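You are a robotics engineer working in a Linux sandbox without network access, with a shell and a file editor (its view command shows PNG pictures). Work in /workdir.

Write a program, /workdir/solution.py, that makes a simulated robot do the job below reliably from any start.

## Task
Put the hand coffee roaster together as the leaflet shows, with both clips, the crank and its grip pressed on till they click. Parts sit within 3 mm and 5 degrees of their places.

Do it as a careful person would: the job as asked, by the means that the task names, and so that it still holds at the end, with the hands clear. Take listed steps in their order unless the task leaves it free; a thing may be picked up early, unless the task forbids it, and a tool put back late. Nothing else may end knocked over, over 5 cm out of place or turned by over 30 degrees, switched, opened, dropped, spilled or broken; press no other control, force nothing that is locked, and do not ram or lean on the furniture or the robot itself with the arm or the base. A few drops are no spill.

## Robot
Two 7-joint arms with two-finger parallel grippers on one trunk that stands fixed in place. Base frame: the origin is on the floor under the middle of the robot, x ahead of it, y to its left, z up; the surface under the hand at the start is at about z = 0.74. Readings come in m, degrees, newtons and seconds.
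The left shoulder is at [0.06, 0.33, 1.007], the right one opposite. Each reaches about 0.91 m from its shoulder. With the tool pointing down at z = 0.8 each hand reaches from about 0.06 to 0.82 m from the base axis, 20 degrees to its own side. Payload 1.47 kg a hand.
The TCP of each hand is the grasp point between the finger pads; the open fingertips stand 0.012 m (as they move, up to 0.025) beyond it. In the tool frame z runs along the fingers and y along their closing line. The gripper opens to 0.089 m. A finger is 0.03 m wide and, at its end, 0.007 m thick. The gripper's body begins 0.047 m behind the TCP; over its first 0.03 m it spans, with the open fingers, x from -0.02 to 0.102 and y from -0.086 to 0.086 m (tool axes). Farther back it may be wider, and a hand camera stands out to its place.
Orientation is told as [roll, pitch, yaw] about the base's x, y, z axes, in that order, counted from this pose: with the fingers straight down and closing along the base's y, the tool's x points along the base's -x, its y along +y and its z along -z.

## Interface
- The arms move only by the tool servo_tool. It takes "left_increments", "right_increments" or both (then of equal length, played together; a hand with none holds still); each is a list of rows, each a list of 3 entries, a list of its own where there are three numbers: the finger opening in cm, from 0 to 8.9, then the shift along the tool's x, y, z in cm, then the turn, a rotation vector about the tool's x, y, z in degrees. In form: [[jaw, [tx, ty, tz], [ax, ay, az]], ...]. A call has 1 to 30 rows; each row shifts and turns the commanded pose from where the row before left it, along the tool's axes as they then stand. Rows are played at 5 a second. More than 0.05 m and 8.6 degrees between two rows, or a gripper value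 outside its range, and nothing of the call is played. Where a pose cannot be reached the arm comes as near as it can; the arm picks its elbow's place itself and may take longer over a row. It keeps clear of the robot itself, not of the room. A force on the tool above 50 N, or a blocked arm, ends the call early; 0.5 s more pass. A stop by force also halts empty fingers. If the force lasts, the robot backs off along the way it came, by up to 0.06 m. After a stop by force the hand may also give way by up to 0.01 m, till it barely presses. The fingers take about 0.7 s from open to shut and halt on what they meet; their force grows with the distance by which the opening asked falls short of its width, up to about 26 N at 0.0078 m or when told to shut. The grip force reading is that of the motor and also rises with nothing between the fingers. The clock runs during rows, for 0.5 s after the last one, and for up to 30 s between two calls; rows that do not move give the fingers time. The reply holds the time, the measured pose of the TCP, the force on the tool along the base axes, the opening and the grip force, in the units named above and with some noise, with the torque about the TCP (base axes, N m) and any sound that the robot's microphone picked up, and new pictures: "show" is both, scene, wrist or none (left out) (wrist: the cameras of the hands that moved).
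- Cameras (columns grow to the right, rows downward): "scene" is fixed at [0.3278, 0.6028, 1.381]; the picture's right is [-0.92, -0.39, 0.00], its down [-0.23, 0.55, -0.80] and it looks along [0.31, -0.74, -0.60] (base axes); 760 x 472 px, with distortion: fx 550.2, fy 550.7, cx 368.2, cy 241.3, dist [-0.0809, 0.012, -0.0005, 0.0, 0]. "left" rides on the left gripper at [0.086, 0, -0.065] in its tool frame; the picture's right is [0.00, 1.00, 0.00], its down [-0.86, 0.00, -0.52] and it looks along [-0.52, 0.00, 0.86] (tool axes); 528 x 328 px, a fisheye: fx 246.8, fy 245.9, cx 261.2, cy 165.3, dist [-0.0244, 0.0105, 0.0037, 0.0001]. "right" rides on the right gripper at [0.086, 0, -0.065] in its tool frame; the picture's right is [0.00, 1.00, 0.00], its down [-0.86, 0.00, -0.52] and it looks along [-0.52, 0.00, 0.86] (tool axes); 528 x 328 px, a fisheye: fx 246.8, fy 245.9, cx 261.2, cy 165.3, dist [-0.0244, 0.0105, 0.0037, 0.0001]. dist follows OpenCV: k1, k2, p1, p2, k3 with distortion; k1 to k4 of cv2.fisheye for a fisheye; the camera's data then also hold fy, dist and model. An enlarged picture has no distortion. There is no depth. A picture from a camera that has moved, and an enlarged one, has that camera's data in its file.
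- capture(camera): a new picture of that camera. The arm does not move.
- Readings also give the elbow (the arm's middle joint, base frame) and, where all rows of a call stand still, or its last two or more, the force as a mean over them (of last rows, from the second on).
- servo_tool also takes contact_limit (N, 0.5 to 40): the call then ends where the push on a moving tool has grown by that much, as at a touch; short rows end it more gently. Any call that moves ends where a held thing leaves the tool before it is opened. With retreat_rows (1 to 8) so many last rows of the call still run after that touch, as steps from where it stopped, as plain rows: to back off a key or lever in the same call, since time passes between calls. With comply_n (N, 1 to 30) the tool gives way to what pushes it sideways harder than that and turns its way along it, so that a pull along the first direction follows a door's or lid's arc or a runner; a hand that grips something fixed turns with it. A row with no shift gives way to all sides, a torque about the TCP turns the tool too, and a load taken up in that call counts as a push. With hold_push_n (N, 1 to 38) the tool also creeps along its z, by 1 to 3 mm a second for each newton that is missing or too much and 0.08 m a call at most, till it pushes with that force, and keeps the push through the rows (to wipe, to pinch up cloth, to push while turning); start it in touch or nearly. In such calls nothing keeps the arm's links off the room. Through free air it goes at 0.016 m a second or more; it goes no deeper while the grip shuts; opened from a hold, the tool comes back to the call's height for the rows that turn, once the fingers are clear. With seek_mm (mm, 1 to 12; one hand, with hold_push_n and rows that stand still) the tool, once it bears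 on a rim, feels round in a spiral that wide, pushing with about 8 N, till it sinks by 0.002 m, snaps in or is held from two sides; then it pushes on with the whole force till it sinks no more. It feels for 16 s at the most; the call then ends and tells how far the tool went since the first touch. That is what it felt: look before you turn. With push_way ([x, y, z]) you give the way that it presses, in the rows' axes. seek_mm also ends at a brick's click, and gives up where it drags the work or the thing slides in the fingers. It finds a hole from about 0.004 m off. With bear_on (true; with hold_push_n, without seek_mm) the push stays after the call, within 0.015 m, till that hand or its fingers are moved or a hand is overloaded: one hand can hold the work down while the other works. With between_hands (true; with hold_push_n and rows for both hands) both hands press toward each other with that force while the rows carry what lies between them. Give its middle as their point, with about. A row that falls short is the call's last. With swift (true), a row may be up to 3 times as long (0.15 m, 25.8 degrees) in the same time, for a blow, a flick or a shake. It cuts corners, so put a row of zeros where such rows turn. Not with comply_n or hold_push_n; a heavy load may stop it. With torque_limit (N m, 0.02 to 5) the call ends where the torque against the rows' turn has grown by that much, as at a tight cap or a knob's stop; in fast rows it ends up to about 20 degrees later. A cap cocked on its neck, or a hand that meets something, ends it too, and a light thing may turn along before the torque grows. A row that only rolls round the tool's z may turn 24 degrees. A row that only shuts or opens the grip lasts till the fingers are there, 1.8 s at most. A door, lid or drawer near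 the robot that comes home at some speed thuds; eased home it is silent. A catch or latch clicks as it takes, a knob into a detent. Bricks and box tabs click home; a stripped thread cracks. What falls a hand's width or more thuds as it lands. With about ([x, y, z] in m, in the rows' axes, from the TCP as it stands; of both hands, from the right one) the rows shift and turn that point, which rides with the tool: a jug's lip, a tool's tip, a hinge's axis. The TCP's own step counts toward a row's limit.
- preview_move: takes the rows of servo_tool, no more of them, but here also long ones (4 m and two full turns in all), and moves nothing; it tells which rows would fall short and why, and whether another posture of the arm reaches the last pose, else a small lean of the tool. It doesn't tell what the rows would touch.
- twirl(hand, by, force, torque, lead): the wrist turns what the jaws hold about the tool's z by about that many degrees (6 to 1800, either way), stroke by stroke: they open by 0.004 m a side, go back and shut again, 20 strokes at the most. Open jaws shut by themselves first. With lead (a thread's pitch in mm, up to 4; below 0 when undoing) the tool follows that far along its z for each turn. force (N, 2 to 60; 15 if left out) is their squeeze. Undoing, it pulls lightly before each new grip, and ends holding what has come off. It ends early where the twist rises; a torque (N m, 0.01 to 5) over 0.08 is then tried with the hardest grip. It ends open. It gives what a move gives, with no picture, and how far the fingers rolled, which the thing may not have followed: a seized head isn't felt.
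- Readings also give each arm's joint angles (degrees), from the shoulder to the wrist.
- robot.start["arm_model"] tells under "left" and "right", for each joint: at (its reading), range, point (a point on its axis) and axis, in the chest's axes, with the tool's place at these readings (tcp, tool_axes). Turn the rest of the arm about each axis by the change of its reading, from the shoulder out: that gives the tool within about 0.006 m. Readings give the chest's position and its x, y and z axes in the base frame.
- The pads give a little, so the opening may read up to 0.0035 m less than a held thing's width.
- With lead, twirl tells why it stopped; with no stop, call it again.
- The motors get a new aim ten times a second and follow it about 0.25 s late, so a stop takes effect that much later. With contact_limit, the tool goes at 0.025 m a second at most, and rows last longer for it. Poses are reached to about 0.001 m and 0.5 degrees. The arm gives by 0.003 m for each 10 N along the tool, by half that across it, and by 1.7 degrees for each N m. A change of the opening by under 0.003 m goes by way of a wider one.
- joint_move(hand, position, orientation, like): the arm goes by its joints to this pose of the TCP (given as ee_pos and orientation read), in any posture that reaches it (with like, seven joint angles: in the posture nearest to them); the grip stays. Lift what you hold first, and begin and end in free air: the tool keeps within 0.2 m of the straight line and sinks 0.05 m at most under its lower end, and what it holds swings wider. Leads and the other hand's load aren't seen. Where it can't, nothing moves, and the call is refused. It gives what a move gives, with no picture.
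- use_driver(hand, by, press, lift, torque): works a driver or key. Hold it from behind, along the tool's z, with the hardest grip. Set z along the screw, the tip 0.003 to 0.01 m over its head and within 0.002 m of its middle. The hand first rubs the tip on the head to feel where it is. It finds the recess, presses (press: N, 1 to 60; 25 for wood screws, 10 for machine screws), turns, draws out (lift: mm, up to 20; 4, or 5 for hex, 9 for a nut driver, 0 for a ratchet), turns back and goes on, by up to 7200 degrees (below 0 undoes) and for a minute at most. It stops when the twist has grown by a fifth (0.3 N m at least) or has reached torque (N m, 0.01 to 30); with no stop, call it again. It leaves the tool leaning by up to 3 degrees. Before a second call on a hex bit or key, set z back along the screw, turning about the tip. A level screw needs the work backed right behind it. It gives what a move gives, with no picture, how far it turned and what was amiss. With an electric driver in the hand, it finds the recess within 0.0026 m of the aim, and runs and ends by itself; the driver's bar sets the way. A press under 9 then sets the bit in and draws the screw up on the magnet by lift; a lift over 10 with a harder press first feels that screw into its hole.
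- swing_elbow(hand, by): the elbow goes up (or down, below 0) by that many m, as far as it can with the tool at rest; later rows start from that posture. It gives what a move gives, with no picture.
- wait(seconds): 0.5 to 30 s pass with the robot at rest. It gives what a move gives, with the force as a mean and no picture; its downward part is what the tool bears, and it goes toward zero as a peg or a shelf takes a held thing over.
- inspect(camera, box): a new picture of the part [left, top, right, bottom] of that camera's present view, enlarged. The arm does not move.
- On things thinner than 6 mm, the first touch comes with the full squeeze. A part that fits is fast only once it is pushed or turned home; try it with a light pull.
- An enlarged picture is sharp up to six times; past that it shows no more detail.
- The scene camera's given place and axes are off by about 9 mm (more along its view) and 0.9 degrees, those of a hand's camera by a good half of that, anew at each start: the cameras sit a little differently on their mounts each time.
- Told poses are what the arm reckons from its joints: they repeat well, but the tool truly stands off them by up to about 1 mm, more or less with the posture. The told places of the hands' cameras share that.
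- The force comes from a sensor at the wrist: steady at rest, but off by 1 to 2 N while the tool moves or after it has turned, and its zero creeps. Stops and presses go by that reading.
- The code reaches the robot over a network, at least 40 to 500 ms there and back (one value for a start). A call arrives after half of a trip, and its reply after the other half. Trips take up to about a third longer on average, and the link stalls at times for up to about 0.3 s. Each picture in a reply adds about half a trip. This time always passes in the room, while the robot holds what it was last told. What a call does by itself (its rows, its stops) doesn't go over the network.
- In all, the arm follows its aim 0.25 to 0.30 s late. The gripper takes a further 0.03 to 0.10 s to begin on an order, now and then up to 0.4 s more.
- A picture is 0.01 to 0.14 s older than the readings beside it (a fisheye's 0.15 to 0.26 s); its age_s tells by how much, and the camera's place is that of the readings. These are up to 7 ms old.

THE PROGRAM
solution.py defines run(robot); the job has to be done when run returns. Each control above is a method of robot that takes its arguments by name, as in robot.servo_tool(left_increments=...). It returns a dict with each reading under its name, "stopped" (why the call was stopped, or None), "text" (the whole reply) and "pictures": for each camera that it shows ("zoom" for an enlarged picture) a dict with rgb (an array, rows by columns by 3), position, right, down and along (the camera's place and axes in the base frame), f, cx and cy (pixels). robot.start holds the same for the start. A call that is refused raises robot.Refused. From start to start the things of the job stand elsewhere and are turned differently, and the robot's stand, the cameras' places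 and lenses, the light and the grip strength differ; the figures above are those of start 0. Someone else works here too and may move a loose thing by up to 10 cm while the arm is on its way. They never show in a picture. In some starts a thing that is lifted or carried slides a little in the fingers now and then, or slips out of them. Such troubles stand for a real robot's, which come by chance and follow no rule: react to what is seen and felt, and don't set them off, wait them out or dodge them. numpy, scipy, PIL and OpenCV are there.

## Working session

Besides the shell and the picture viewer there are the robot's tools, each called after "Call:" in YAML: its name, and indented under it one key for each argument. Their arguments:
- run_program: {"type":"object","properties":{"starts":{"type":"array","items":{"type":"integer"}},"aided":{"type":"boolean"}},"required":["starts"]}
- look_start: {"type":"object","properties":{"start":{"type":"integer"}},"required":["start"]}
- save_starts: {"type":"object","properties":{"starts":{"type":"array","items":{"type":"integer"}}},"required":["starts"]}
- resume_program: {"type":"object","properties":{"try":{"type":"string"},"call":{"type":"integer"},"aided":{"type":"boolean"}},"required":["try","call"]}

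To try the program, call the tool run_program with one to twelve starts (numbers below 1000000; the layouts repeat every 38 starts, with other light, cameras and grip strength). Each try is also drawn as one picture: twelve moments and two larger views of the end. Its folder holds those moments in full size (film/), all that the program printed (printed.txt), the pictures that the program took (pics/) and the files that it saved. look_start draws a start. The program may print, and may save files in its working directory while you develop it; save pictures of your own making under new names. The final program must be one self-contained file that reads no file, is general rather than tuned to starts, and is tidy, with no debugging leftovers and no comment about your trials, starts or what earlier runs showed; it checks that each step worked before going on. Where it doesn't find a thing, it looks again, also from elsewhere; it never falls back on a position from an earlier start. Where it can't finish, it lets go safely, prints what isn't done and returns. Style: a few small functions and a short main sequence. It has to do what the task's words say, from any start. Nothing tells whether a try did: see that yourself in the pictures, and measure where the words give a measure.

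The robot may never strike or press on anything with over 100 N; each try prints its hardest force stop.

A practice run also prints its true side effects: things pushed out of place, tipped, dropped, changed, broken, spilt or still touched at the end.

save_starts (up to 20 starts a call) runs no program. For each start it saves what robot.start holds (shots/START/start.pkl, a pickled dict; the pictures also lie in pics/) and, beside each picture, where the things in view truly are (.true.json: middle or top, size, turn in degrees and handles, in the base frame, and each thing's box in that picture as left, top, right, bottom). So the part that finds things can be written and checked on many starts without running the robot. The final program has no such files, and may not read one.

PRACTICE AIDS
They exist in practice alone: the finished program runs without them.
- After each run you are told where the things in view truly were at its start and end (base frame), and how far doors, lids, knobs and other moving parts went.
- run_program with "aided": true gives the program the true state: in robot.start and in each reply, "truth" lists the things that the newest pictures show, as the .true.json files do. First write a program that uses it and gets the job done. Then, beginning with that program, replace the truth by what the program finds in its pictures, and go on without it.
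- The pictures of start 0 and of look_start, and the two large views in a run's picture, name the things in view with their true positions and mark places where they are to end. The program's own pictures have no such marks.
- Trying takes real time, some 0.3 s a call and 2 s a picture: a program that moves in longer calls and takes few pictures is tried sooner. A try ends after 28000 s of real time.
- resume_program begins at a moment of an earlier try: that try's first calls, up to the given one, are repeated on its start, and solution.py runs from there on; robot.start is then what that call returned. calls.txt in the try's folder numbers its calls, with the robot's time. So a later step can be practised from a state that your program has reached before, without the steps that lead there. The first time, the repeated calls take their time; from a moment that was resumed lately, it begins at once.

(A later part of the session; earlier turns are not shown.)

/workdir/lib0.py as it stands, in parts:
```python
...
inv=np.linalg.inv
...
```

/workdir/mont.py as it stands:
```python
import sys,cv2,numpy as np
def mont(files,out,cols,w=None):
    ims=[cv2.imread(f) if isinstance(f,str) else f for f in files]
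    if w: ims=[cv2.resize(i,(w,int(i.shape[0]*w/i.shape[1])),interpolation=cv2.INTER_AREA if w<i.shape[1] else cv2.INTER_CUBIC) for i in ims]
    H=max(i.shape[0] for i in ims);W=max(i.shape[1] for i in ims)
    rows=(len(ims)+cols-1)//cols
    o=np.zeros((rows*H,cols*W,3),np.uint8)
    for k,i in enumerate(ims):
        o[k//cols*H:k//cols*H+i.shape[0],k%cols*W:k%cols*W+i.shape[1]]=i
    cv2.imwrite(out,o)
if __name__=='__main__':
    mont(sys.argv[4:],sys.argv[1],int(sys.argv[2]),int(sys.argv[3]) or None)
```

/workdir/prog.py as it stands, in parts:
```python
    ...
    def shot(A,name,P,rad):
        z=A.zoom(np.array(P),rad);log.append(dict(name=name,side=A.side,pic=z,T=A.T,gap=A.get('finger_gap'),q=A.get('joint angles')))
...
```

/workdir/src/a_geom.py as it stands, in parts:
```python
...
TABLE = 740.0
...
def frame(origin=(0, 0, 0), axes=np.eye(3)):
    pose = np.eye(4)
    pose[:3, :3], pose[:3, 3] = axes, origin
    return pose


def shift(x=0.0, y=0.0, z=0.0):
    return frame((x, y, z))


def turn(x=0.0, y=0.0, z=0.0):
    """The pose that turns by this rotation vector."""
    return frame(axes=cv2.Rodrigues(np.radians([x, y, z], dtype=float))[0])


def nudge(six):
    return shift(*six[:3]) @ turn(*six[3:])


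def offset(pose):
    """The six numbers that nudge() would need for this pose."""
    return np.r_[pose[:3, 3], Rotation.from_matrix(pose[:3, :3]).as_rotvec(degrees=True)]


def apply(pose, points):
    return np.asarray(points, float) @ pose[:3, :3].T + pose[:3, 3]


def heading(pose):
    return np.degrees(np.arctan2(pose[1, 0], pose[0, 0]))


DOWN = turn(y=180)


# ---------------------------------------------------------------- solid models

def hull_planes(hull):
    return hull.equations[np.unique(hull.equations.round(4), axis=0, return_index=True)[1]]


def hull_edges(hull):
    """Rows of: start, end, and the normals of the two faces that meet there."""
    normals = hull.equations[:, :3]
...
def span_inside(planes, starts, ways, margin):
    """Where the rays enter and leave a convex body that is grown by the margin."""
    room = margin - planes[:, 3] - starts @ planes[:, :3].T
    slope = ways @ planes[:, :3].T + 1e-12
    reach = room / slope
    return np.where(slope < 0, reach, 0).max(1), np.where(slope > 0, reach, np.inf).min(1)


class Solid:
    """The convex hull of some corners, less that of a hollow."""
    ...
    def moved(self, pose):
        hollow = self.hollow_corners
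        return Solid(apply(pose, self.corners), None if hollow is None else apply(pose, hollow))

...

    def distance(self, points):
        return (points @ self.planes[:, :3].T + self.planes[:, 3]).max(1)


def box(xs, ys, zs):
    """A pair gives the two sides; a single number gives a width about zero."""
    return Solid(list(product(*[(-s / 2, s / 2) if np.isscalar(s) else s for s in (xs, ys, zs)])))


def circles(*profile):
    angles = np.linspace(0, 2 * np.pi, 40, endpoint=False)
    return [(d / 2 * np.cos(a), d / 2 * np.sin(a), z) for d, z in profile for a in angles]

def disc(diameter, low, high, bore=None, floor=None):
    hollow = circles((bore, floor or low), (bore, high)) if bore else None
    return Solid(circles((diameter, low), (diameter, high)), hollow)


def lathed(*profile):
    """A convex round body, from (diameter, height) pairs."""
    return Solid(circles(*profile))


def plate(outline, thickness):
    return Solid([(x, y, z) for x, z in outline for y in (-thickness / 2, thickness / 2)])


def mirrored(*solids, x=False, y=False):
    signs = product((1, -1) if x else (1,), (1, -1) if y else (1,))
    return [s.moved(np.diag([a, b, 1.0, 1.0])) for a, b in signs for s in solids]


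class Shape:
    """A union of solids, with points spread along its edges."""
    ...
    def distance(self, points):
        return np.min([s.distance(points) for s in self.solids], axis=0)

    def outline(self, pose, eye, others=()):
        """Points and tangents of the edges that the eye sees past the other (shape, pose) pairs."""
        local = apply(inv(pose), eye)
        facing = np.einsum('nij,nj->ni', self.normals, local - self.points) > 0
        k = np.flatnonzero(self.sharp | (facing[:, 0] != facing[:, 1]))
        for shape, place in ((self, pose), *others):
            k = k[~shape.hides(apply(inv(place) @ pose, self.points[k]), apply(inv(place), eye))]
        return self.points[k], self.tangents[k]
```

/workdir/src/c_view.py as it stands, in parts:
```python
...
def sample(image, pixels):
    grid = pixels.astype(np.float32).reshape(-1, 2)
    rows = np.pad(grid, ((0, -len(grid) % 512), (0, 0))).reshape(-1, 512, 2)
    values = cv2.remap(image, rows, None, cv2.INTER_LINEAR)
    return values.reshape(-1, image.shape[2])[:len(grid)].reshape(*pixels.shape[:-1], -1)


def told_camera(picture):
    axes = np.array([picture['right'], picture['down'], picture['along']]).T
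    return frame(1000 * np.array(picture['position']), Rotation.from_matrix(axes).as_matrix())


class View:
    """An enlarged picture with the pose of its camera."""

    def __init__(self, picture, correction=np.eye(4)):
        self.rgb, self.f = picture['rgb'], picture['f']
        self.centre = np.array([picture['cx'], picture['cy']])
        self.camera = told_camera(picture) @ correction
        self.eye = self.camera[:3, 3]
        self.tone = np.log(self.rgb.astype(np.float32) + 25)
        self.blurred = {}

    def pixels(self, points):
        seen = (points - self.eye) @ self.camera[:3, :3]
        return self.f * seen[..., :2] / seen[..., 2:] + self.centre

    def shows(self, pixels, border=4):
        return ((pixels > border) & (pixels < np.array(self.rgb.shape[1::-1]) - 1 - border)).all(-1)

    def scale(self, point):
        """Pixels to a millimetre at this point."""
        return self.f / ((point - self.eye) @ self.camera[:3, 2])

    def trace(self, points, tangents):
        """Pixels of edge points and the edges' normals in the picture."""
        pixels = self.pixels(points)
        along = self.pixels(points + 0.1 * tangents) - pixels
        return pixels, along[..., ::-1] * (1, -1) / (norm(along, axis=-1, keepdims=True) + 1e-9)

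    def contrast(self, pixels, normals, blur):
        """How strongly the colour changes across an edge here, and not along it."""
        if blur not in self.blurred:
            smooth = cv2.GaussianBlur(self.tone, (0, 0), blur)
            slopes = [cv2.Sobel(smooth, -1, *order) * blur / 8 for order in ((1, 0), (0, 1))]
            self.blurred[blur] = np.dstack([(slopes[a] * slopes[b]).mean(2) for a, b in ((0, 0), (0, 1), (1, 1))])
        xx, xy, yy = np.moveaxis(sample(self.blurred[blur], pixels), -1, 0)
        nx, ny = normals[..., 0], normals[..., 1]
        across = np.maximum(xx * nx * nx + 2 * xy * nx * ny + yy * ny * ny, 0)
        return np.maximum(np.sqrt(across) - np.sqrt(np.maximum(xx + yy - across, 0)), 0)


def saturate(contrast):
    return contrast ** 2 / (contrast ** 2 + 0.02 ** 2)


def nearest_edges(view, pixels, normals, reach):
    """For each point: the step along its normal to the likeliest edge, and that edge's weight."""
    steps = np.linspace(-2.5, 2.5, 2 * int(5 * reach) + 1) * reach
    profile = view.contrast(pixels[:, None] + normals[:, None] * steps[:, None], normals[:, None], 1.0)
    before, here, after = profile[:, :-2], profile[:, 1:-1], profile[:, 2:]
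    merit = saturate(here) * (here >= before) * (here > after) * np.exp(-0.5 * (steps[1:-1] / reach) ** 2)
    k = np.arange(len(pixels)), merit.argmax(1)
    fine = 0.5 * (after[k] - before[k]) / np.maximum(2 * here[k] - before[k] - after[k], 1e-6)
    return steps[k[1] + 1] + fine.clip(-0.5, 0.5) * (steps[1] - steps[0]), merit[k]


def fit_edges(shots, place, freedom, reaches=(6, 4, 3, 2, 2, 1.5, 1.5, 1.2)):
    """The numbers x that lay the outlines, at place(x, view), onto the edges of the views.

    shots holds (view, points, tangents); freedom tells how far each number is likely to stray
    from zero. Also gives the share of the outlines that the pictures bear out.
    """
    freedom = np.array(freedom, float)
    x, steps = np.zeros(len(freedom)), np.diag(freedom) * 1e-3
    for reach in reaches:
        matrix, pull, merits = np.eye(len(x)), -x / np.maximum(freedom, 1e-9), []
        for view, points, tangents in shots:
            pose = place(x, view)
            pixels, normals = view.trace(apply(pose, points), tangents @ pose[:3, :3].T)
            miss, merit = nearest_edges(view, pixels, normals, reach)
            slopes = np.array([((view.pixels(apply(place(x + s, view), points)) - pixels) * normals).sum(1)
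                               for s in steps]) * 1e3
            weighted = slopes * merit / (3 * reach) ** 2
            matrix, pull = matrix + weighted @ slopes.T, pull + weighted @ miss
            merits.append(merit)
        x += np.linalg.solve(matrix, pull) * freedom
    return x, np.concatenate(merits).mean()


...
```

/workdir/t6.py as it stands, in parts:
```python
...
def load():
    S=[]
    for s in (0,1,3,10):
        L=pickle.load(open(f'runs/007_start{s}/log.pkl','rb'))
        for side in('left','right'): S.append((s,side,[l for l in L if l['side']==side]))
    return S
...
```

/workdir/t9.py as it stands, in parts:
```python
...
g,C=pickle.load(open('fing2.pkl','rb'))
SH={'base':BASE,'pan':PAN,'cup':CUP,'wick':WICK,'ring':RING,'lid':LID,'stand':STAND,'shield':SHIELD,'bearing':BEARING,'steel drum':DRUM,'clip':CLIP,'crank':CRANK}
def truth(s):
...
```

```bash
cd /workdir
mkdir -p old && cp -r src old/src1 && cp dev2.py old/ && python3 - <<'E'
s=open('src/a_geom.py').read()
s=s.replace('''def heading(pose):
    return np.degrees(np.arctan2(pose[1, 0], pose[0, 0]))
''','''def heading(pose):
    return np.degrees(np.arctan2(pose[1, 0], pose[0, 0]))


def unit(vectors):
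    return vectors / (norm(vectors, axis=-1, keepdims=True) + 1e-9)


def dot(a, b):
    return (a * b).sum(-1)


def angle(a, b):
    return np.degrees(np.arccos(np.clip(dot(a, b), -1, 1)))
''')
s=s.replace('''    def distance(self, points):
        return (points @ self.planes[:, :3].T + self.planes[:, 3]).max(1)
''','''    def distance(self, points):
        outer, *inner = [(points @ p[:, :3].T + p[:, 3]).max(1) for p in (self.planes, *self.hollows)]
        return np.max([outer, *[-d for d in inner]], axis=0)

    def first_hit(self, starts, way):
        """How far each ray goes before it meets the solid."""
        enter, leave = span_inside(self.planes, starts, way, 0)
        for planes in self.hollows:
            first, last = span_inside(planes, starts, way, 0.01)
            enter = np.where((first <= enter) & (enter < last), last, enter)
        return np.where(enter < leave, enter, np.inf)
''')
i=s.index('    def outline(self, pose, eye, others=()):')
s=s[:i]+'''    def outline(self, eye):
        """Points and tangents of the edges that an eye at this place sees."""
        facing = np.einsum('nij,nj->ni', self.normals, eye - self.points) > 0
        k = np.flatnonzero(self.sharp | (facing[:, 0] != facing[:, 1]))
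        k = k[~self.hides(self.points[k], eye)]
        return self.points[k], self.tangents[k]


@dataclass(eq=False)
class Thing:
    shape: Shape
    pose: np.ndarray

    @property
    def middle(self):
        return apply(self.pose, self.shape.middle)

    @property
    def corners(self):
        return apply(self.pose, self.shape.corners)

    def hides(self, points, eye):
        near = norm(np.cross(unit(points - eye), self.middle - eye), axis=1) < self.shape.radius
        if near.any():
            near[near] = self.shape.hides(apply(inv(self.pose), points[near]), apply(inv(self.pose), eye))
        return near
'''
open('src/a_geom.py','w').write(s)
E
cat > src/b_parts.py <<'E'


# ---------------------------------------------------------------- the kit

# Colours: the lowest and the highest warmth (red over blue), redness (red over green) and brightness.
DARK = (-0.3, -0.2, 0.0), (0.12, 0.1, 9.0)
PALE = (-0.2, -0.2, 4.9), (0.25, 0.12, 9.0)
BRASS = (0.2, -0.2, 0.0), (9.0, 0.3, 9.0)
BROWN = (0.15, 0.1, 0.0), (9.0, 0.7, 9.0)
RED = (0.15, 0.2, 0.0), (9.0, 9.0, 9.0)


class Part(Shape):
    """A kind of part.

    turns: in how many turns about its z it is the same. pinches: where the fingers can take it, as
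    (point, heading of the pads, width). rest: its height over the table, on its bed if it has one.
    """

    def __init__(self, name, colour, turns, pinches, solids, rest=0.0, bed=None):
        super().__init__(*solids)
        self.name, self.colour, self.pinches, self.rest, self.bed = name, colour, pinches, rest, bed
        self.round = turns > 2
        self.symmetries = np.array([turn(z=360 * k / turns) for k in range(turns)])


ROUND = 24
RACK = Shape(box(120, 40, (-6, 15)))
BASE = Part('base', DARK, 2, [((0, 0, 18), 0, 82.2)],
            [box(159, 93, (0.5, 10)),
             *mirrored(box((52.7, 57.3), 82.2, (10, 28)), box((66.5, 70.9), 82.2, (10, 28)), x=True),
             *mirrored(box((57.3, 66.5), (36.6, 41.1), (10, 28)), x=True, y=True),
             *mirrored(box(105.4, (30.1, 33.4), (10, 21.6)), box(105.4, (37.4, 41.1), (10, 21.6)), y=True)])
PAN = Part('chaff pan', PALE, 2, [((0, 0, 19), 0, 58)],
           [Solid(box(103, 58, (0, 22)).corners, box(99, 54, (3, 22)).corners), disc(50, 3, 9, bore=46.6)])
CUP = Part('burner cup', BRASS, ROUND, [((0, 0, 25), 0, 44)], [disc(44, 0, 28, bore=38, floor=3)])
WICK = Part('wick', PALE, ROUND, [((0, 0, 14), 0, 32.8)], [lathed((30, 0), (32.8, 1.5), (32.8, 17))])
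RING = Part('flame ring', DARK, ROUND, [((0, 0, 12), 0, 43.8)],
            [disc(34.5, 0, 6, bore=25), disc(43.8, 6, 14, bore=25)])
LID = Part('snuffer lid', BROWN, ROUND, [((0, 0, 18.5), 0, 15.9)],
           [disc(22, 0, 6), disc(29.8, 6, 9), disc(12, 9, 12), disc(15.9, 12, 21.5)])
STAND = Part('stand', RED, 2, [((0, 0, 109), 0, 8), ((0, 0, 105), 90, 43.6)],
             [plate([(-36, 0), (36, 0), (36, 40), (21.8, 88.5), (-21.8, 88.5), (-36, 40)], 8),
              *mirrored(box((10.4, 21.8), 8, (88.5, 112)), x=True)], rest=6, bed=RACK)
SHIELD = Part('wind shield', BROWN, 2, [((0, 0, 49), 0, 3)], [box(104, 3, (0, 52))], rest=6, bed=RACK)
BEARING = Part('bearing block', BRASS, 2, [((0, 0, 12.5), 0, 15)],
               [box(20, 15, (0, 4.5)),
                *mirrored(plate([(4.5, 4.5), (10, 4.5), (10, 15.5), (6, 15.5), (4.5, 12.5)], 15), x=True),
                *mirrored(box((10, 15), (4.8, 7.5), (0, 15.5)), x=True, y=True)])
DRUM = Part('drum', PALE, 1, [((0, 0, 3), 0, 56)],
            [s.moved(turn(y=90)) for s in (disc(56, -48, 48), disc(16, -53, 53), disc(7.8, -73, 72.5),
                                           disc(13, 72.5, 78.7), lathed((6.8, 78.7), (6.8, 90), (4.2, 92)))],
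            rest=33, bed=Shape(box(94, 64, (-33, -19))))
CLIP = Part('clip', DARK, 2, [((0, 0, 15), 90, 43.8)],
            [box(43.8, 15.7, (8.5, 18)), *mirrored(box(44, (4.5, 7.9), (0, 8.5)), y=True)])
CRANK = Part('crank', DARK, 1, [((0, 0, 11), 0, 20)],
             [disc(20, 0, 14, bore=7.6), box((9, 45.8), 13.1, (0, 6)),
              lathed((7, 6), (7, 24), (5, 26)).moved(shift(38))])
GRIP = Part('grip', BROWN, ROUND, [((0, 0, 30), 0, 22.2)],
            [lathed((16, 0), (16.2, 3)), lathed((16.2, 3), (22.2, 11), (22.2, 33), (15, 37))])
KIT = {BASE: 1, PAN: 1, CUP: 1, WICK: 1, RING: 1, LID: 1, STAND: 2, SHIELD: 2, BEARING: 2, DRUM: 1, CLIP: 2,
       CRANK: 1, GRIP: 1}


# ---------------------------------------------------------------- the gripper

def rounded(half_width, far, corner, ys):
    arc = np.radians(np.linspace(0, 90, 6))
    return Solid([(side * (half_width - corner + corner * np.cos(a)), y, z + way * corner * np.sin(a))
                  for side in (1, -1) for way, z in ((1, far - corner), (-1, corner - 39.4))
                  for a in arc for y in ys])


FINGER = Shape(rounded(14.65, -2.05, 3, (0, 2.08)), rounded(15.2, 0, 4, (2.08, 7.23)))
KNUCKLE = Shape(Solid([(x, y, z) for x in (-12, 12) for y, z in ((7, -14), (15, -40), (42, -58), (2, -58))]))
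MOUNT = frame((86, 0, -65), Rotation.from_matrix([[0, -.8563, -.5165], [1, 0, 0], [0, -.5165, .8563]]).as_matrix())


def fingertip(gap):
    """How far the fingertips stand beyond the TCP at this opening."""
    return np.sqrt(55 ** 2 - (gap / 2 - 8.9) ** 2) - 28.6


def fingers(tool, gap, shape=FINGER):
    return [Thing(shape, tool @ turn(z=side) @ shift(0, gap / 2, fingertip(gap))) for side in (0, 180)]
E
python3 - <<'E'
s=open('/workdir/src/c_view.py').read()
s=s.replace('''    """An enlarged picture with the pose of its camera."""

    def __init__(self, picture, correction=np.eye(4)):
        self.rgb, self.f = picture['rgb'], picture['f']
        self.centre = np.array([picture['cx'], picture['cy']])
        self.camera = told_camera(picture) @ correction
        self.eye = self.camera[:3, 3]
        self.tone = np.log(self.rgb.astype(np.float32) + 25)
        self.blurred = {}
''','''    """An enlarged picture of a hand's camera, with that camera's pose."""

    def __init__(self, picture, gap, correction):
        self.picture, self.f, self.centre = picture, picture['f'], np.array([picture['cx'], picture['cy']])
        self.tone, self.blurred = np.log(picture['rgb'].astype(np.float32) + 25), {}
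        tool = told_camera(picture) @ inv(MOUNT)
        self.fingers, self.knuckles = fingers(tool, gap), fingers(tool, gap, KNUCKLE)
        self.correct(correction)

    def correct(self, correction):
        self.camera = told_camera(self.picture) @ correction
        self.eye = self.camera[:3, 3]
''')
s=s.replace('self.rgb.shape','self.tone.shape')
s=s.replace('''        return pixels, along[..., ::-1] * (1, -1) / (norm(along, axis=-1, keepdims=True) + 1e-9)
''','''        return pixels, unit(along[..., ::-1] * (1, -1))

    def edges(self, things, others=()):
        """Points and tangents of the things' edges, as far as the picture shows them."""
        found = []
        for thing in things:
            points, tangents = thing.shape.outline(apply(inv(thing.pose), self.eye))
            points, tangents = apply(thing.pose, points), tangents @ thing.pose[:3, :3].T
            shown = self.shows(self.pixels(points))
            for other in {*things, *others, *self.fingers, *self.knuckles} - {thing}:
                shown[shown] = ~other.hides(points[shown], self.eye)
            found.append(np.hstack([points, tangents])[shown])
        return np.hsplit(np.concatenate(found), 2)
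''')
a=s.index('        if blur not in self.blurred:');b=s.index('def nearest_edges')
s=s[:a]+'''        if blur not in self.blurred:
            self.blurred[blur] = slope_products(self.tone, blur)
        return across(sample(self.blurred[blur], pixels), normals[..., 0], normals[..., 1])


def slope_products(tone, blur):
    smooth = cv2.GaussianBlur(tone, (0, 0), blur)
    slopes = [cv2.Sobel(smooth, -1, *order) * blur / 8 for order in ((1, 0), (0, 1))]
    return np.dstack([cv2.transform(slopes[a] * slopes[b], np.full((1, 3), 1 / 3)) for a, b in ((0, 0), (0, 1), (1, 1))])


def across(products, nx, ny):
    """How strongly the colour changes along this normal, less how strongly it does square to it."""
    xx, xy, yy = np.moveaxis(products, -1, 0)
    power = np.maximum(xx * (nx * nx) + xy * (2 * nx * ny) + yy * (ny * ny), 0)
    return np.maximum(np.sqrt(power) - np.sqrt(np.maximum(xx + yy - power, 0)), 0)


def saturate(contrast):
    return contrast ** 2 / (contrast ** 2 + 0.02 ** 2)


def has_colour(tone, colour):
    red, green, blue = np.moveaxis(tone, -1, 0)
    features = np.stack([red - blue, red - green, green], axis=-1)
    return ((features > colour[0]) & (features < colour[1])).all(-1)


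'''+s[b:]
s=s.replace('''        """How strongly the colour changes across an edge here, and not along it."""\n''','')
a=s.index('def fit_edges')
s=s[:a]+'''def fit_edges(shots, motion, freedom, reaches=(4, 3, 2, 2, 1.5, 1.2)):
    """The numbers x for which motion(x, view) lays the outlines onto the edges in the views.

    shots holds (view, points, tangents); freedom tells how far each number is likely to stray
    from zero. Also gives the support: the share of the outlines that the pictures bear out.
    """
    freedom = np.array(freedom, float)
    x, steps = np.zeros(len(freedom)), np.diag(freedom) * 1e-3
    for reach in reaches:
        matrix, pull, merits = np.eye(len(x)), -x / np.maximum(freedom, 1e-9), []
        for view, points, tangents in shots:
            pose = motion(x, view)
            pixels, normals = view.trace(apply(pose, points), tangents @ pose[:3, :3].T)
            miss, merit = nearest_edges(view, pixels, normals, reach)
            slopes = 1e3 * np.array([dot(view.pixels(apply(motion(x + s, view), points)) - pixels, normals)
                                     for s in steps])
            weighted = slopes * merit / (3 * reach) ** 2
            matrix, pull = matrix + weighted @ slopes.T, pull + weighted @ miss
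            merits.append(merit)
        x += np.linalg.solve(matrix, pull) * freedom
    return x, np.concatenate(merits).mean()


def best_trial(shots, pivot, spread, step):
    """Tries motions about the pivot on a grid, and gives the one that puts most outline on edges."""
    radius = max(norm(points - points.mean(0), axis=1).max() for _, points, _ in shots)
    steps = [step] * 3 + [np.degrees(step / radius)] * 3
    grid = np.array(list(product(*[np.linspace(-s, s, 2 * int(np.ceil(s / d)) + 1) for s, d in zip(spread, steps)])))
    trials = np.tile(np.eye(4), (len(grid), 1, 1))
    trials[:, :3, :3], trials[:, :3, 3] = Rotation.from_rotvec(grid[:, 3:], degrees=True).as_matrix(), grid[:, :3]
    trials, score = pivot @ trials @ inv(pivot), 0
    axes = trials[:, :3, :3].transpose(0, 2, 1)
    for view, points, tangents in shots:
        k = np.linspace(0, len(points) - 1, min(len(points), 200)).astype(int)
        pixels, normals = view.trace(points[k] @ axes + trials[:, None, :3, 3], tangents[k] @ axes)
        blur = max(1.0, round(0.5 * step * view.scale(points.mean(0))))
        score = score + saturate(view.contrast(pixels, normals, blur) / 2).mean(1)
    return trials[np.argmax(score * (1 - 0.02 * ((grid / np.maximum(spread, 1e-9)) ** 2).sum(1)))]


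def register(views, things, others, spread, freedom, pivot=None):
    """The motion that takes these things to where the views show them, and its support.

    spread bounds the search and freedom the fit after it, as nudges of the pivot.
    """
    pivot = shift(*things[0].middle) if pivot is None else pivot
    shots = [shot for shot in ((view, *view.edges(things, others)) for view in views) if len(shot[1]) > 30]
    if not shots:
        return np.eye(4), 0.0
    rough = best_trial(shots, pivot, spread, max(spread[:3]) / 6 + 0.1)
    x, support = fit_edges(shots, lambda x, _: rough @ pivot @ nudge(x) @ inv(pivot), freedom)
    return rough @ pivot @ nudge(x) @ inv(pivot), support
'''
open('/workdir/src/c_view.py','w').write(s)
E
cat > src/d_find.py <<'E'


# ---------------------------------------------------------------- finding parts

CELL, WAYS = 1.5, 8


def ground_plan(view, z, corner, cells):
    """The picture laid out on the level plane at this height; rows run along y."""
    xs, ys = np.meshgrid(*[c + CELL * np.arange(cells) for c in corner])
    pixels = view.pixels(np.dstack([xs, ys, np.full(xs.shape, z)]))
    return sample(view.tone, pixels), view.shows(pixels)


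def edge_maps(view, z, corner, cells, colour, pool):
    """For each of several directions: where that plane has an edge with this colour beside it."""
    tone, shown = ground_plan(view, z, corner, cells)
    products = slope_products(tone, 0.7)
    gate = shown * cv2.dilate(has_colour(tone, colour).astype(np.uint8), np.ones((3, 3)))
    ways = np.pi * np.arange(WAYS, dtype=np.float32) / WAYS
    maps = [saturate(across(products, -np.sin(a), np.cos(a)) / 1.5) * gate for a in ways]
    maps = [cv2.blur(cv2.dilate(m, np.ones((pool, pool))), (pool | 1, pool | 1))[::pool, ::pool] for m in maps]
    return [m - 0.5 * maps[k - WAYS // 2] for k, m in enumerate(maps)]


def sightings(view, part, resting, count=4):
    """The poses at which the part's edges, seen from above, suit the view best, with their scores."""
    points, tangents = part.outline(apply(inv(resting), (0, 0, 1e5)))
    points, tangents = apply(resting, points), tangents @ resting[:3, :3].T
    k = np.flatnonzero(abs(tangents[:, 2]) < 0.7)
    k = k[np.linspace(0, len(k) - 1, 80).astype(int)]
    points, ways = points[k], np.arctan2(tangents[k, 1], tangents[k, 0])
    levels = np.round(points[:, 2] / 3)
    pool, cells = 1 if part.radius < 40 else 3, 330
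    ray = view.camera[:3, :3] @ [*(np.array(view.tone.shape[1::-1]) / 2 - view.centre), view.f]
    corner = (view.eye + ray * (TABLE - view.eye[2]) / ray[2])[:2] - CELL * cells / 2
    cell, size, radius = CELL * pool, cells // pool, norm(points[:, :2], axis=1).max()
    rim = int(radius / cell) + 2
    maps = {level: np.pad(edge_maps(view, TABLE + points[levels == level, 2].mean(), corner, cells, part.colour, pool),
                          ((0, 0), (rim, rim), (rim, rim))) for level in set(levels)}
    upright = resting[2, 2] > 0.99
    span = 2 * np.pi / (len(part.symmetries) if upright else 1)
    yaws = np.arange(0, span, 1.5 * cell / radius) if span > 1 else [0.0]
    scores = np.zeros((len(yaws), size, size), np.float32)
    for score, yaw in zip(scores, yaws):
        spots = np.round(apply(turn(z=np.degrees(yaw)), points)[:, :2] / cell).astype(int) + rim
        for (i, j), way, level in zip(spots, np.round((ways + yaw) / np.pi * WAYS).astype(int) % WAYS, levels):
            score += maps[level][way, j:j + size, i:i + size]
    best, found = scores.max(0) / len(points), []
    for _ in range(count):
        j, i = np.unravel_index(best.argmax(), best.shape)
        place = shift(*(corner + cell * np.array([i, j])), TABLE) @ turn(z=np.degrees(yaws[scores[:, j, i].argmax()]))
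        found.append((float(best[j, i]), place @ resting))
        cv2.circle(best, (int(i), int(j)), int(12 / cell), 0, -1)
    return found
E
cat > dev2.py <<'E'
import pickle,glob,time,json,os
for f in sorted(glob.glob('/workdir/src/[a-h]_*.py')): exec(compile(open(f).read(),f,'exec'))
from mont import mont
np.set_printoptions(precision=2,suppress=True,linewidth=170)
def draw(view,things,others=(),s=1,gamma=.7,color=(0,0,255),im=None):
    if im is None: im=cv2.resize((255*(view.picture['rgb'][...,::-1]/255.)**gamma).astype(np.uint8),None,fx=s,fy=s,interpolation=cv2.INTER_CUBIC)
    if things:
        p,t=view.edges(things,others)
        for u in (view.pixels(p)+.5)*s-.5: cv2.circle(im,tuple(int(round(a*16)) for a in u),10,color,-1,cv2.LINE_AA,4)
    return im
NAMES={'base':BASE,'pan':PAN,'cup':CUP,'wick':WICK,'flame':RING,'lid':LID,'stand':STAND,'shield':SHIELD,'bearing':BEARING,'steel drum':DRUM,'keeper clip':CLIP,'roaster crank':CRANK}
def as_thing(t):
    k=[k for k in NAMES if k in t['name']]
    if not k or 'mill' in t['name']: return None
    p=NAMES[k[0]];c=1000*np.array(t['centre']);return Thing(p,shift(c[0],c[1],740+p.rest)@turn(z=t['yaw'])@shift(-p.middle[0]))
def truth(s):
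    out={}
    for f in glob.glob(f'/workdir/shots/{s}/pics/*.true.json'):
        for t in json.load(open(f))['things']:
            if as_thing(t): out[(t['name'],tuple(t['centre']))]=as_thing(t)
    return list(out.values())
def tiles(j,s):
    g,C=pickle.load(open('/workdir/fing2.pkl','rb'));L=pickle.load(open(f'/workdir/runs/007_start{s}/log.pkl','rb'))
    return [View(l['pic'],1000*l['gap'],nudge(C[2*j+(l['side']=='right')])) for l in L if l['name']=='tile']
E
cat > t10.py <<'E'
from dev2 import *
for j,s in enumerate((0,1,3,10)):
    V=tiles(j,s);T=truth(s);print('start',s)
    for part in KIT:
        t0=time.time();c=sorted([x for v in V for x in sightings(v,part,shift(z=part.rest))],key=lambda x:-x[0]);t1=time.time()
        tt=[t for t in T if t.shape is part]
        def tag(P):
            d=[norm((t.pose-P)[:2,3]) for t in tt];return 'AB'[np.argmin(d)] if d and min(d)<7 else '(%d,%d)'%tuple(P[:2,3])
        print(' %-13s %.1fs'%(part.name,t1-t0),' '.join('%.2f%s'%(a,tag(P)) for a,P in c[:9]))
E
export OMP_NUM_THREADS=1 OPENBLAS_NUM_THREADS=1; python3 t10.py
```

```text
start 0
 base          1.2s 0.72A 0.68(613,-83) 0.64(604,-88) 0.60(618,-92) 0.55(598,-94) 0.51(593,-85) 0.51A 0.47(602,-81) 0.36(593,-113)
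 chaff pan     1.3s 0.73A 0.68A 0.52A 0.51(757,-65) 0.49(816,-255) 0.47(761,-69) 0.47(816,-272) 0.46(820,-281) 0.41(788,386)
 burner cup    0.8s 0.59A 0.45(641,374) 0.37(653,384) 0.37(484,-99) 0.35A 0.33(675,31) 0.31(709,141) 0.31(766,273) 0.30(672,33)
 wick          0.7s 0.81A 0.76A 0.55A 0.53(793,387) 0.52(538,183) 0.47(781,383) 0.41(539,190) 0.41A 0.40(637,315)
 flame ring    1.0s 0.80A 0.60A 0.58(785,383) 0.56A 0.43(530,181) 0.42(526,188) 0.41(530,180) 0.40(534,189) 0.40(587,237)
 snuffer lid   1.3s 0.64A 0.58A 0.53(530,311) 0.50(713,143) 0.47(712,141) 0.46(776,282) 0.42(693,-265) 0.41(682,27) 0.38(774,314)
 stand         1.3s 0.46(653,69) 0.45(657,78) 0.44(653,87) 0.44(662,56) 0.35(663,33) 0.34(667,42) 0.33(681,60) 0.33(445,-446) 0.33(578,-412)
 wind shield   0.7s 0.82A 0.79(653,47) 0.77B 0.73(666,60) 0.71(238,328) 0.69(238,342) 0.66(238,315) 0.65(238,355) 0.65(654,51)
 bearing block 1.6s 0.44B 0.42A 0.38B 0.37(586,236) 0.35(635,93) 0.35(586,288) 0.34(586,341) 0.34A 0.33(757,67)
 drum          3.1s 0.47(789,-259) 0.45(744,-65) 0.41(789,-259) 0.40(780,-254) 0.40(780,-255) 0.39(721,-56) 0.37(589,-94) 0.35(789,-277) 0.34(738,-56)
 clip          1.6s 0.75(607,-40) 0.74(607,-30) 0.72(596,-39) 0.72(608,-152) 0.70(608,-160) 0.70(598,-29) 0.69(630,-153) 0.69(630,-29) 0.69(629,-39)
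 crank         5.3s 0.54(634,-162) 0.51(648,-161) 0.51(595,-163) 0.51(620,-39) 0.51(634,-152) 0.50(644,-38) 0.50(593,-31) 0.49(587,-153) 0.49(584,-39)
 grip          0.5s 0.75(683,-265) 0.71(579,228) 0.69(580,386) 0.67(580,338) 0.67(568,387) 0.64(566,276) 0.63(684,-265) 0.63(568,339) 0.62(566,228)
start 1
 base          1.1s 0.80A 0.77A 0.75A 0.69(536,-39) 0.69(538,-43) 0.66(523,-34) 0.65(518,-48) 0.65(516,-43) 0.55A
 chaff pan     1.0s 0.67A 0.62A 0.51(779,49) 0.50(775,44) 0.49(525,-39) 0.47(538,-43) 0.45(523,-43) 0.44(552,-43) 0.44(540,-40)
 burner cup    0.8s 0.53A 0.51A 0.47(643,424) 0.37(684,222) 0.35(710,149) 0.34(652,433) 0.34(671,155) 0.31(721,213) 0.30(417,65)
 wick          0.6s 0.92A 0.55(679,-45) 0.53(680,-37) 0.50A 0.50A 0.49(795,441) 0.43(527,89) 0.41(781,435) 0.41(581,-274)
 flame ring    0.7s 0.62A 0.60A 0.57(786,438) 0.51A 0.47(668,-39) 0.47(586,288) 0.45(515,86) 0.44(588,340) 0.42(414,67)
 snuffer lid   0.9s 0.77A 0.51(529,364) 0.49(780,354) 0.49A 0.48A 0.41(778,334) 0.40(660,-296) 0.37(406,68) 0.37(718,146)
 stand         1.0s 0.50A 0.48(788,156) 0.48(779,152) 0.48A 0.46(748,186) 0.43(744,159) 0.40(743,188) 0.38(685,199) 0.28(536,-449)
 wind shield   0.6s 0.83B 0.81A 0.80A 0.80(708,172) 0.77B 0.76(676,190) 0.75B 0.74(667,179) 0.73(575,-346)
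 bearing block 1.4s 0.39B 0.38(586,340) 0.37(673,231) 0.37(586,288) 0.36A 0.36(697,226) 0.36A 0.34B 0.34(659,141)
 drum          3.3s 0.46(518,-43) 0.43(520,-34) 0.43(752,48) 0.42(747,49) 0.42(545,-40) 0.41(507,-34) 0.41(734,53) 0.39(509,-39) 0.38(779,-225)
 clip          1.6s 0.73(587,-49) 0.73(520,0) 0.71(594,-25) 0.70(570,-4) 0.69(586,-51) 0.69(581,0) 0.69(562,-2) 0.69(508,-6) 0.69(594,-60)
 crank         5.3s 0.54(478,-22) 0.54(480,-57) 0.53(593,-21) 0.53(597,-10) 0.52(439,-168) 0.52(599,-72) 0.52(495,-82) 0.52(596,-57) 0.52A
 grip          0.5s 0.77(580,337) 0.75(653,-295) 0.74(580,387) 0.74(580,435) 0.70(569,433) 0.63(762,348) 0.61(568,385) 0.59(820,185) 0.59(529,145)
start 3
 base          1.1s 0.77A 0.72A 0.71(490,3) 0.68(508,3) 0.68(490,2) 0.64(481,8) 0.64(513,6) 0.61(481,6) 0.43A
 chaff pan     1.0s 0.67A 0.62A 0.45(499,2) 0.45(667,22) 0.43(653,18) 0.43(598,26) 0.42(544,12) 0.42(594,24) 0.42(490,12)
 burner cup    0.7s 0.68A 0.38(378,347) 0.38(486,-469) 0.34(501,-484) 0.34(469,-466) 0.30(666,246) 0.29(622,253) 0.28(718,421) 0.28(557,-348)
 wick          0.5s 0.89A 0.71A 0.41(837,244) 0.33(850,244) 0.31(712,-143) 0.31(664,61) 0.31(583,92) 0.30(541,-17) 0.30(581,92)
 flame ring    0.8s 0.70A 0.64A 0.53(439,147) 0.49(349,212) 0.46(349,212) 0.45(439,152) 0.41(535,388) 0.40(724,145) 0.39(361,210)
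 snuffer lid   0.9s 0.67A 0.50(370,339) 0.44(468,-470) 0.44(531,388) 0.43(591,-490) 0.41A 0.39(720,463) 0.39(726,435) 0.39(652,-112)
 stand         0.9s 0.45(515,-351) 0.44(631,273) 0.43(636,295) 0.43(510,-337) 0.42(636,282) 0.42(631,259) 0.41(501,-360) 0.41(748,292) 0.41(725,270)
 wind shield   0.6s 0.95(537,-261) 0.94(514,-263) 0.94(456,-263) 0.94(551,-261) 0.94(564,-261) 0.94(587,-261) 0.93(496,-263) 0.93(483,-263) 0.85A
 bearing block 1.3s 0.45B 0.36(617,-376) 0.36(721,148) 0.36(466,-467) 0.36A 0.35(688,228) 0.35(714,228) 0.35(537,-321) 0.34(533,-339)
 drum          2.6s 0.51(714,-169) 0.46(481,-2) 0.43(655,24) 0.43(653,27) 0.42(481,8) 0.41(499,2) 0.39(571,11) 0.38(732,-79) 0.37(490,6)
 clip          1.7s 0.77(762,-256) 0.76(560,-16) 0.74(557,19) 0.73(559,31) 0.73(511,43) 0.72(443,-21) 0.72(780,-255) 0.71(562,-2) 0.70(442,14)
 crank         5.5s 0.55(559,36) 0.55A 0.55(563,-29) 0.54(565,-14) 0.54(561,43) 0.53(445,26) 0.53(545,-31) 0.52(445,-147) 0.52(539,43)
 grip          0.5s 0.83(522,380) 0.81(520,431) 0.77(532,381) 0.75(520,479) 0.72(532,429) 0.70(645,-109) 0.62(706,157) 0.60(757,258) 0.56(704,139)
start 10
 base          1.2s 0.80A 0.76A 0.70(552,-62) 0.67(566,-58) 0.65(567,-57) 0.64(570,-71) 0.63(554,-70) 0.60(563,-79) 0.55A
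 chaff pan     1.0s 0.61A 0.61A 0.55(566,-67) 0.47(671,-34) 0.44(561,-58) 0.44(566,-85) 0.43(552,-67) 0.42(724,-205) 0.42(553,-109)
 burner cup    0.8s 0.72A 0.59A 0.48(581,422) 0.47(592,427) 0.38(599,438) 0.36(590,150) 0.36(640,127) 0.33(718,327) 0.32(587,219)
 wick          0.6s 0.74A 0.57(736,445) 0.37(620,-469) 0.35(725,439) 0.35(762,-159) 0.35(450,-41) 0.34A 0.34(847,-241) 0.33(830,109)
 flame ring    0.7s 0.66A 0.65A 0.57(730,445) 0.50(535,292) 0.45(535,343) 0.43(438,-113) 0.43(533,397) 0.41(437,-41) 0.41(538,289)
 snuffer lid   0.9s 0.63A 0.55A 0.53(394,53) 0.46(530,289) 0.42(645,127) 0.42(530,396) 0.42(535,339) 0.42(395,55) 0.40(592,428)
 stand         1.0s 0.41(605,190) 0.40(655,164) 0.40(605,204) 0.39(569,186) 0.38(565,199) 0.37(601,169) 0.36(646,155) 0.35(563,199) 0.35(597,160)
 wind shield   0.6s 0.83B 0.80A 0.80A 0.78B 0.78A 0.78A 0.77A 0.75(610,181) 0.74(590,163)
 bearing block 1.2s 0.42B 0.40B 0.39A 0.37(533,292) 0.36(538,287) 0.36(538,341) 0.35(533,345) 0.34(533,396) 0.33(533,-445)
 drum          3.2s 0.51(543,-67) 0.46(729,-210) 0.44(737,-209) 0.44(539,-85) 0.44(552,-71) 0.43(657,-39) 0.41(548,-49) 0.41A 0.41(719,-209)
 clip          2.0s 0.74(603,-38) 0.73(599,-101) 0.70(603,-4) 0.70(528,-28) 0.70(604,-8) 0.67(592,-6) 0.67(573,-129) 0.66(537,-126) 0.66(578,-139)
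 crank         6.6s 0.54(613,-9) 0.54(603,-80) 0.54(582,-4) 0.54(555,-1) 0.53(614,-5) 0.53(588,-132) 0.53(595,-131) 0.52(529,-124) 0.52(556,-2)
 grip          0.4s 0.82(520,276) 0.81(521,337) 0.78(532,291) 0.77(532,340) 0.77(520,324) 0.77(520,434) 0.77(530,390) 0.74(530,438) 0.74(521,385)
```

```bash
cd /workdir && export OMP_NUM_THREADS=1 OPENBLAS_NUM_THREADS=1 && cat > t8.py <<'E'
from dev2 import *
L=pickle.load(open('runs/006_start1/log.pkl','rb'));g,C=pickle.load(open('fing2.pkl','rb'))
V=lambda i:View(L[i]['pic'],88.7,nudge(C[2+(L[i]['side']=='right')]))
T=truth(1)
RACK=Shape(box(114,(-70,70),(0,6)),*[box(114,ys,(6,20)) for ys in((-70,-58.3),(-54.2,-20.8),(-16.7,14.2),(23.3,51.7),(60.8,70))])
P=shift(726.3,178.2,740)@turn(z=-98)
th=[Thing(RACK,P)]+[Thing(s,P@shift(0,y,6)) for s,y in((SHIELD,-56.25),(SHIELD,-18.75),(STAND,18.75),(STAND,56.25))]
vs=[V(i) for i in(42,43,44)]
for t in th[1:]:
    M,q=register(vs,[t],th,(3,3,0,0,0,2),(2,2,.5,1,1,1));t.pose=M@t.pose;print(offset(inv(P)@t.pose),q)
ims=[draw(v,th,s=1.2) for v in vs]
d=[t for t in T if t.shape is DRUM][0];vs=[V(i) for i in(18,19,20)]
M,q=register(vs,[d],[],(5,5,0,0,0,2),(2,2,1,0,.5,1));print(offset(inv(d.pose)@M@d.pose),q);d.pose=M@d.pose
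CR=Shape(box(88,62,(0,2)),*mirrored(box(88,(21,31),(2,12)),y=True))
ims+=[draw(v,[d,Thing(CR,d.pose@shift(z=-33))],s=1.2) for v in vs]
mont(ims,'v/a.png',3,634)
E
python3 t8.py
```

```text
[  0.05 -57.07   6.68  -0.51   0.    -0.11] 0.835017118283177
[  0.23 -19.09   6.76  -0.33   0.09   0.01] 0.821198906207084
[ 0.52 19.14  6.28  0.13 -0.1  -0.04] 0.7003555789840601
[ 0.06 56.94  5.99 -0.    0.23  0.12] 0.7120588654427917
[-3.4   2.88 -0.07 -0.    0.01 -0.23] 0.12147477308211542
```

View /workdir/v/a.png

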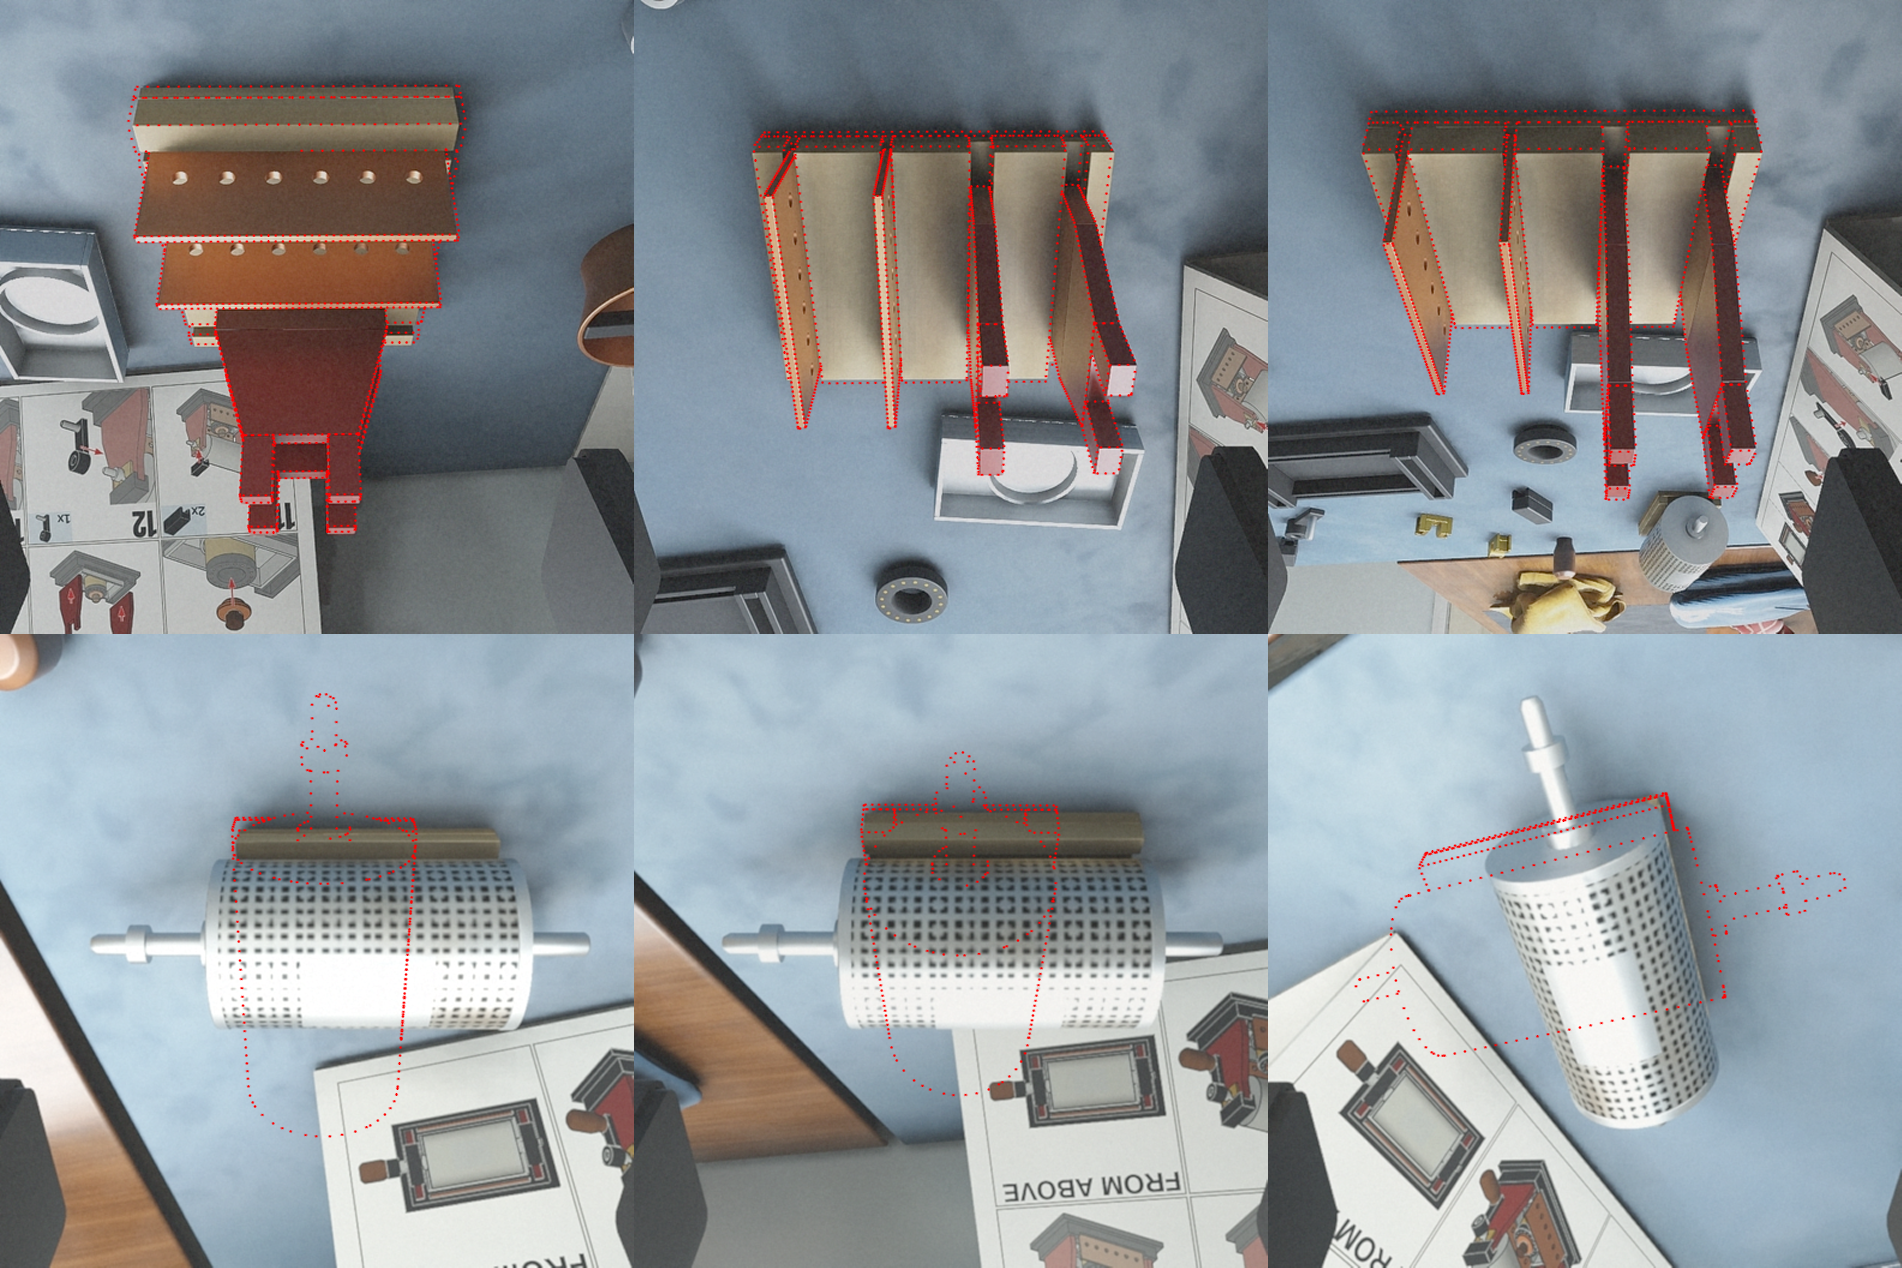

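```bash
cd /workdir && export OMP_NUM_THREADS=1 OPENBLAS_NUM_THREADS=1 && sed -i "s/@turn(z=t\['yaw'\])@shift/@turn(z=t['yaw']+90*(p is DRUM))@shift/" dev2.py && cat > t8.py <<'E'
from dev2 import *
L=pickle.load(open('runs/006_start1/log.pkl','rb'));g,C=pickle.load(open('fing2.pkl','rb'))
V=lambda i:View(L[i]['pic'],88.7,nudge(C[2+(L[i]['side']=='right')]))
T=truth(1)
d=[t for t in T if t.shape is DRUM][0];vs=[V(i) for i in(18,19,20)]
M,q=register(vs,[d],[],(5,5,0,0,0,2),(2,2,1,0,.5,1));print(offset(inv(d.pose)@M@d.pose),q);d.pose=M@d.pose
CR=Shape(box(88,62,(0,2)),*mirrored(box(88,(21,31),(2,12)),y=True))
ims=[draw(v,[d,Thing(CR,d.pose@shift(z=-33))],s=1.2) for v in vs]
mont(ims,'v/a.png',3,634)
E
python3 t8.py
```

```text
[-0.45  0.   -0.22  0.08  0.02  0.06] 0.46036609513464066
```

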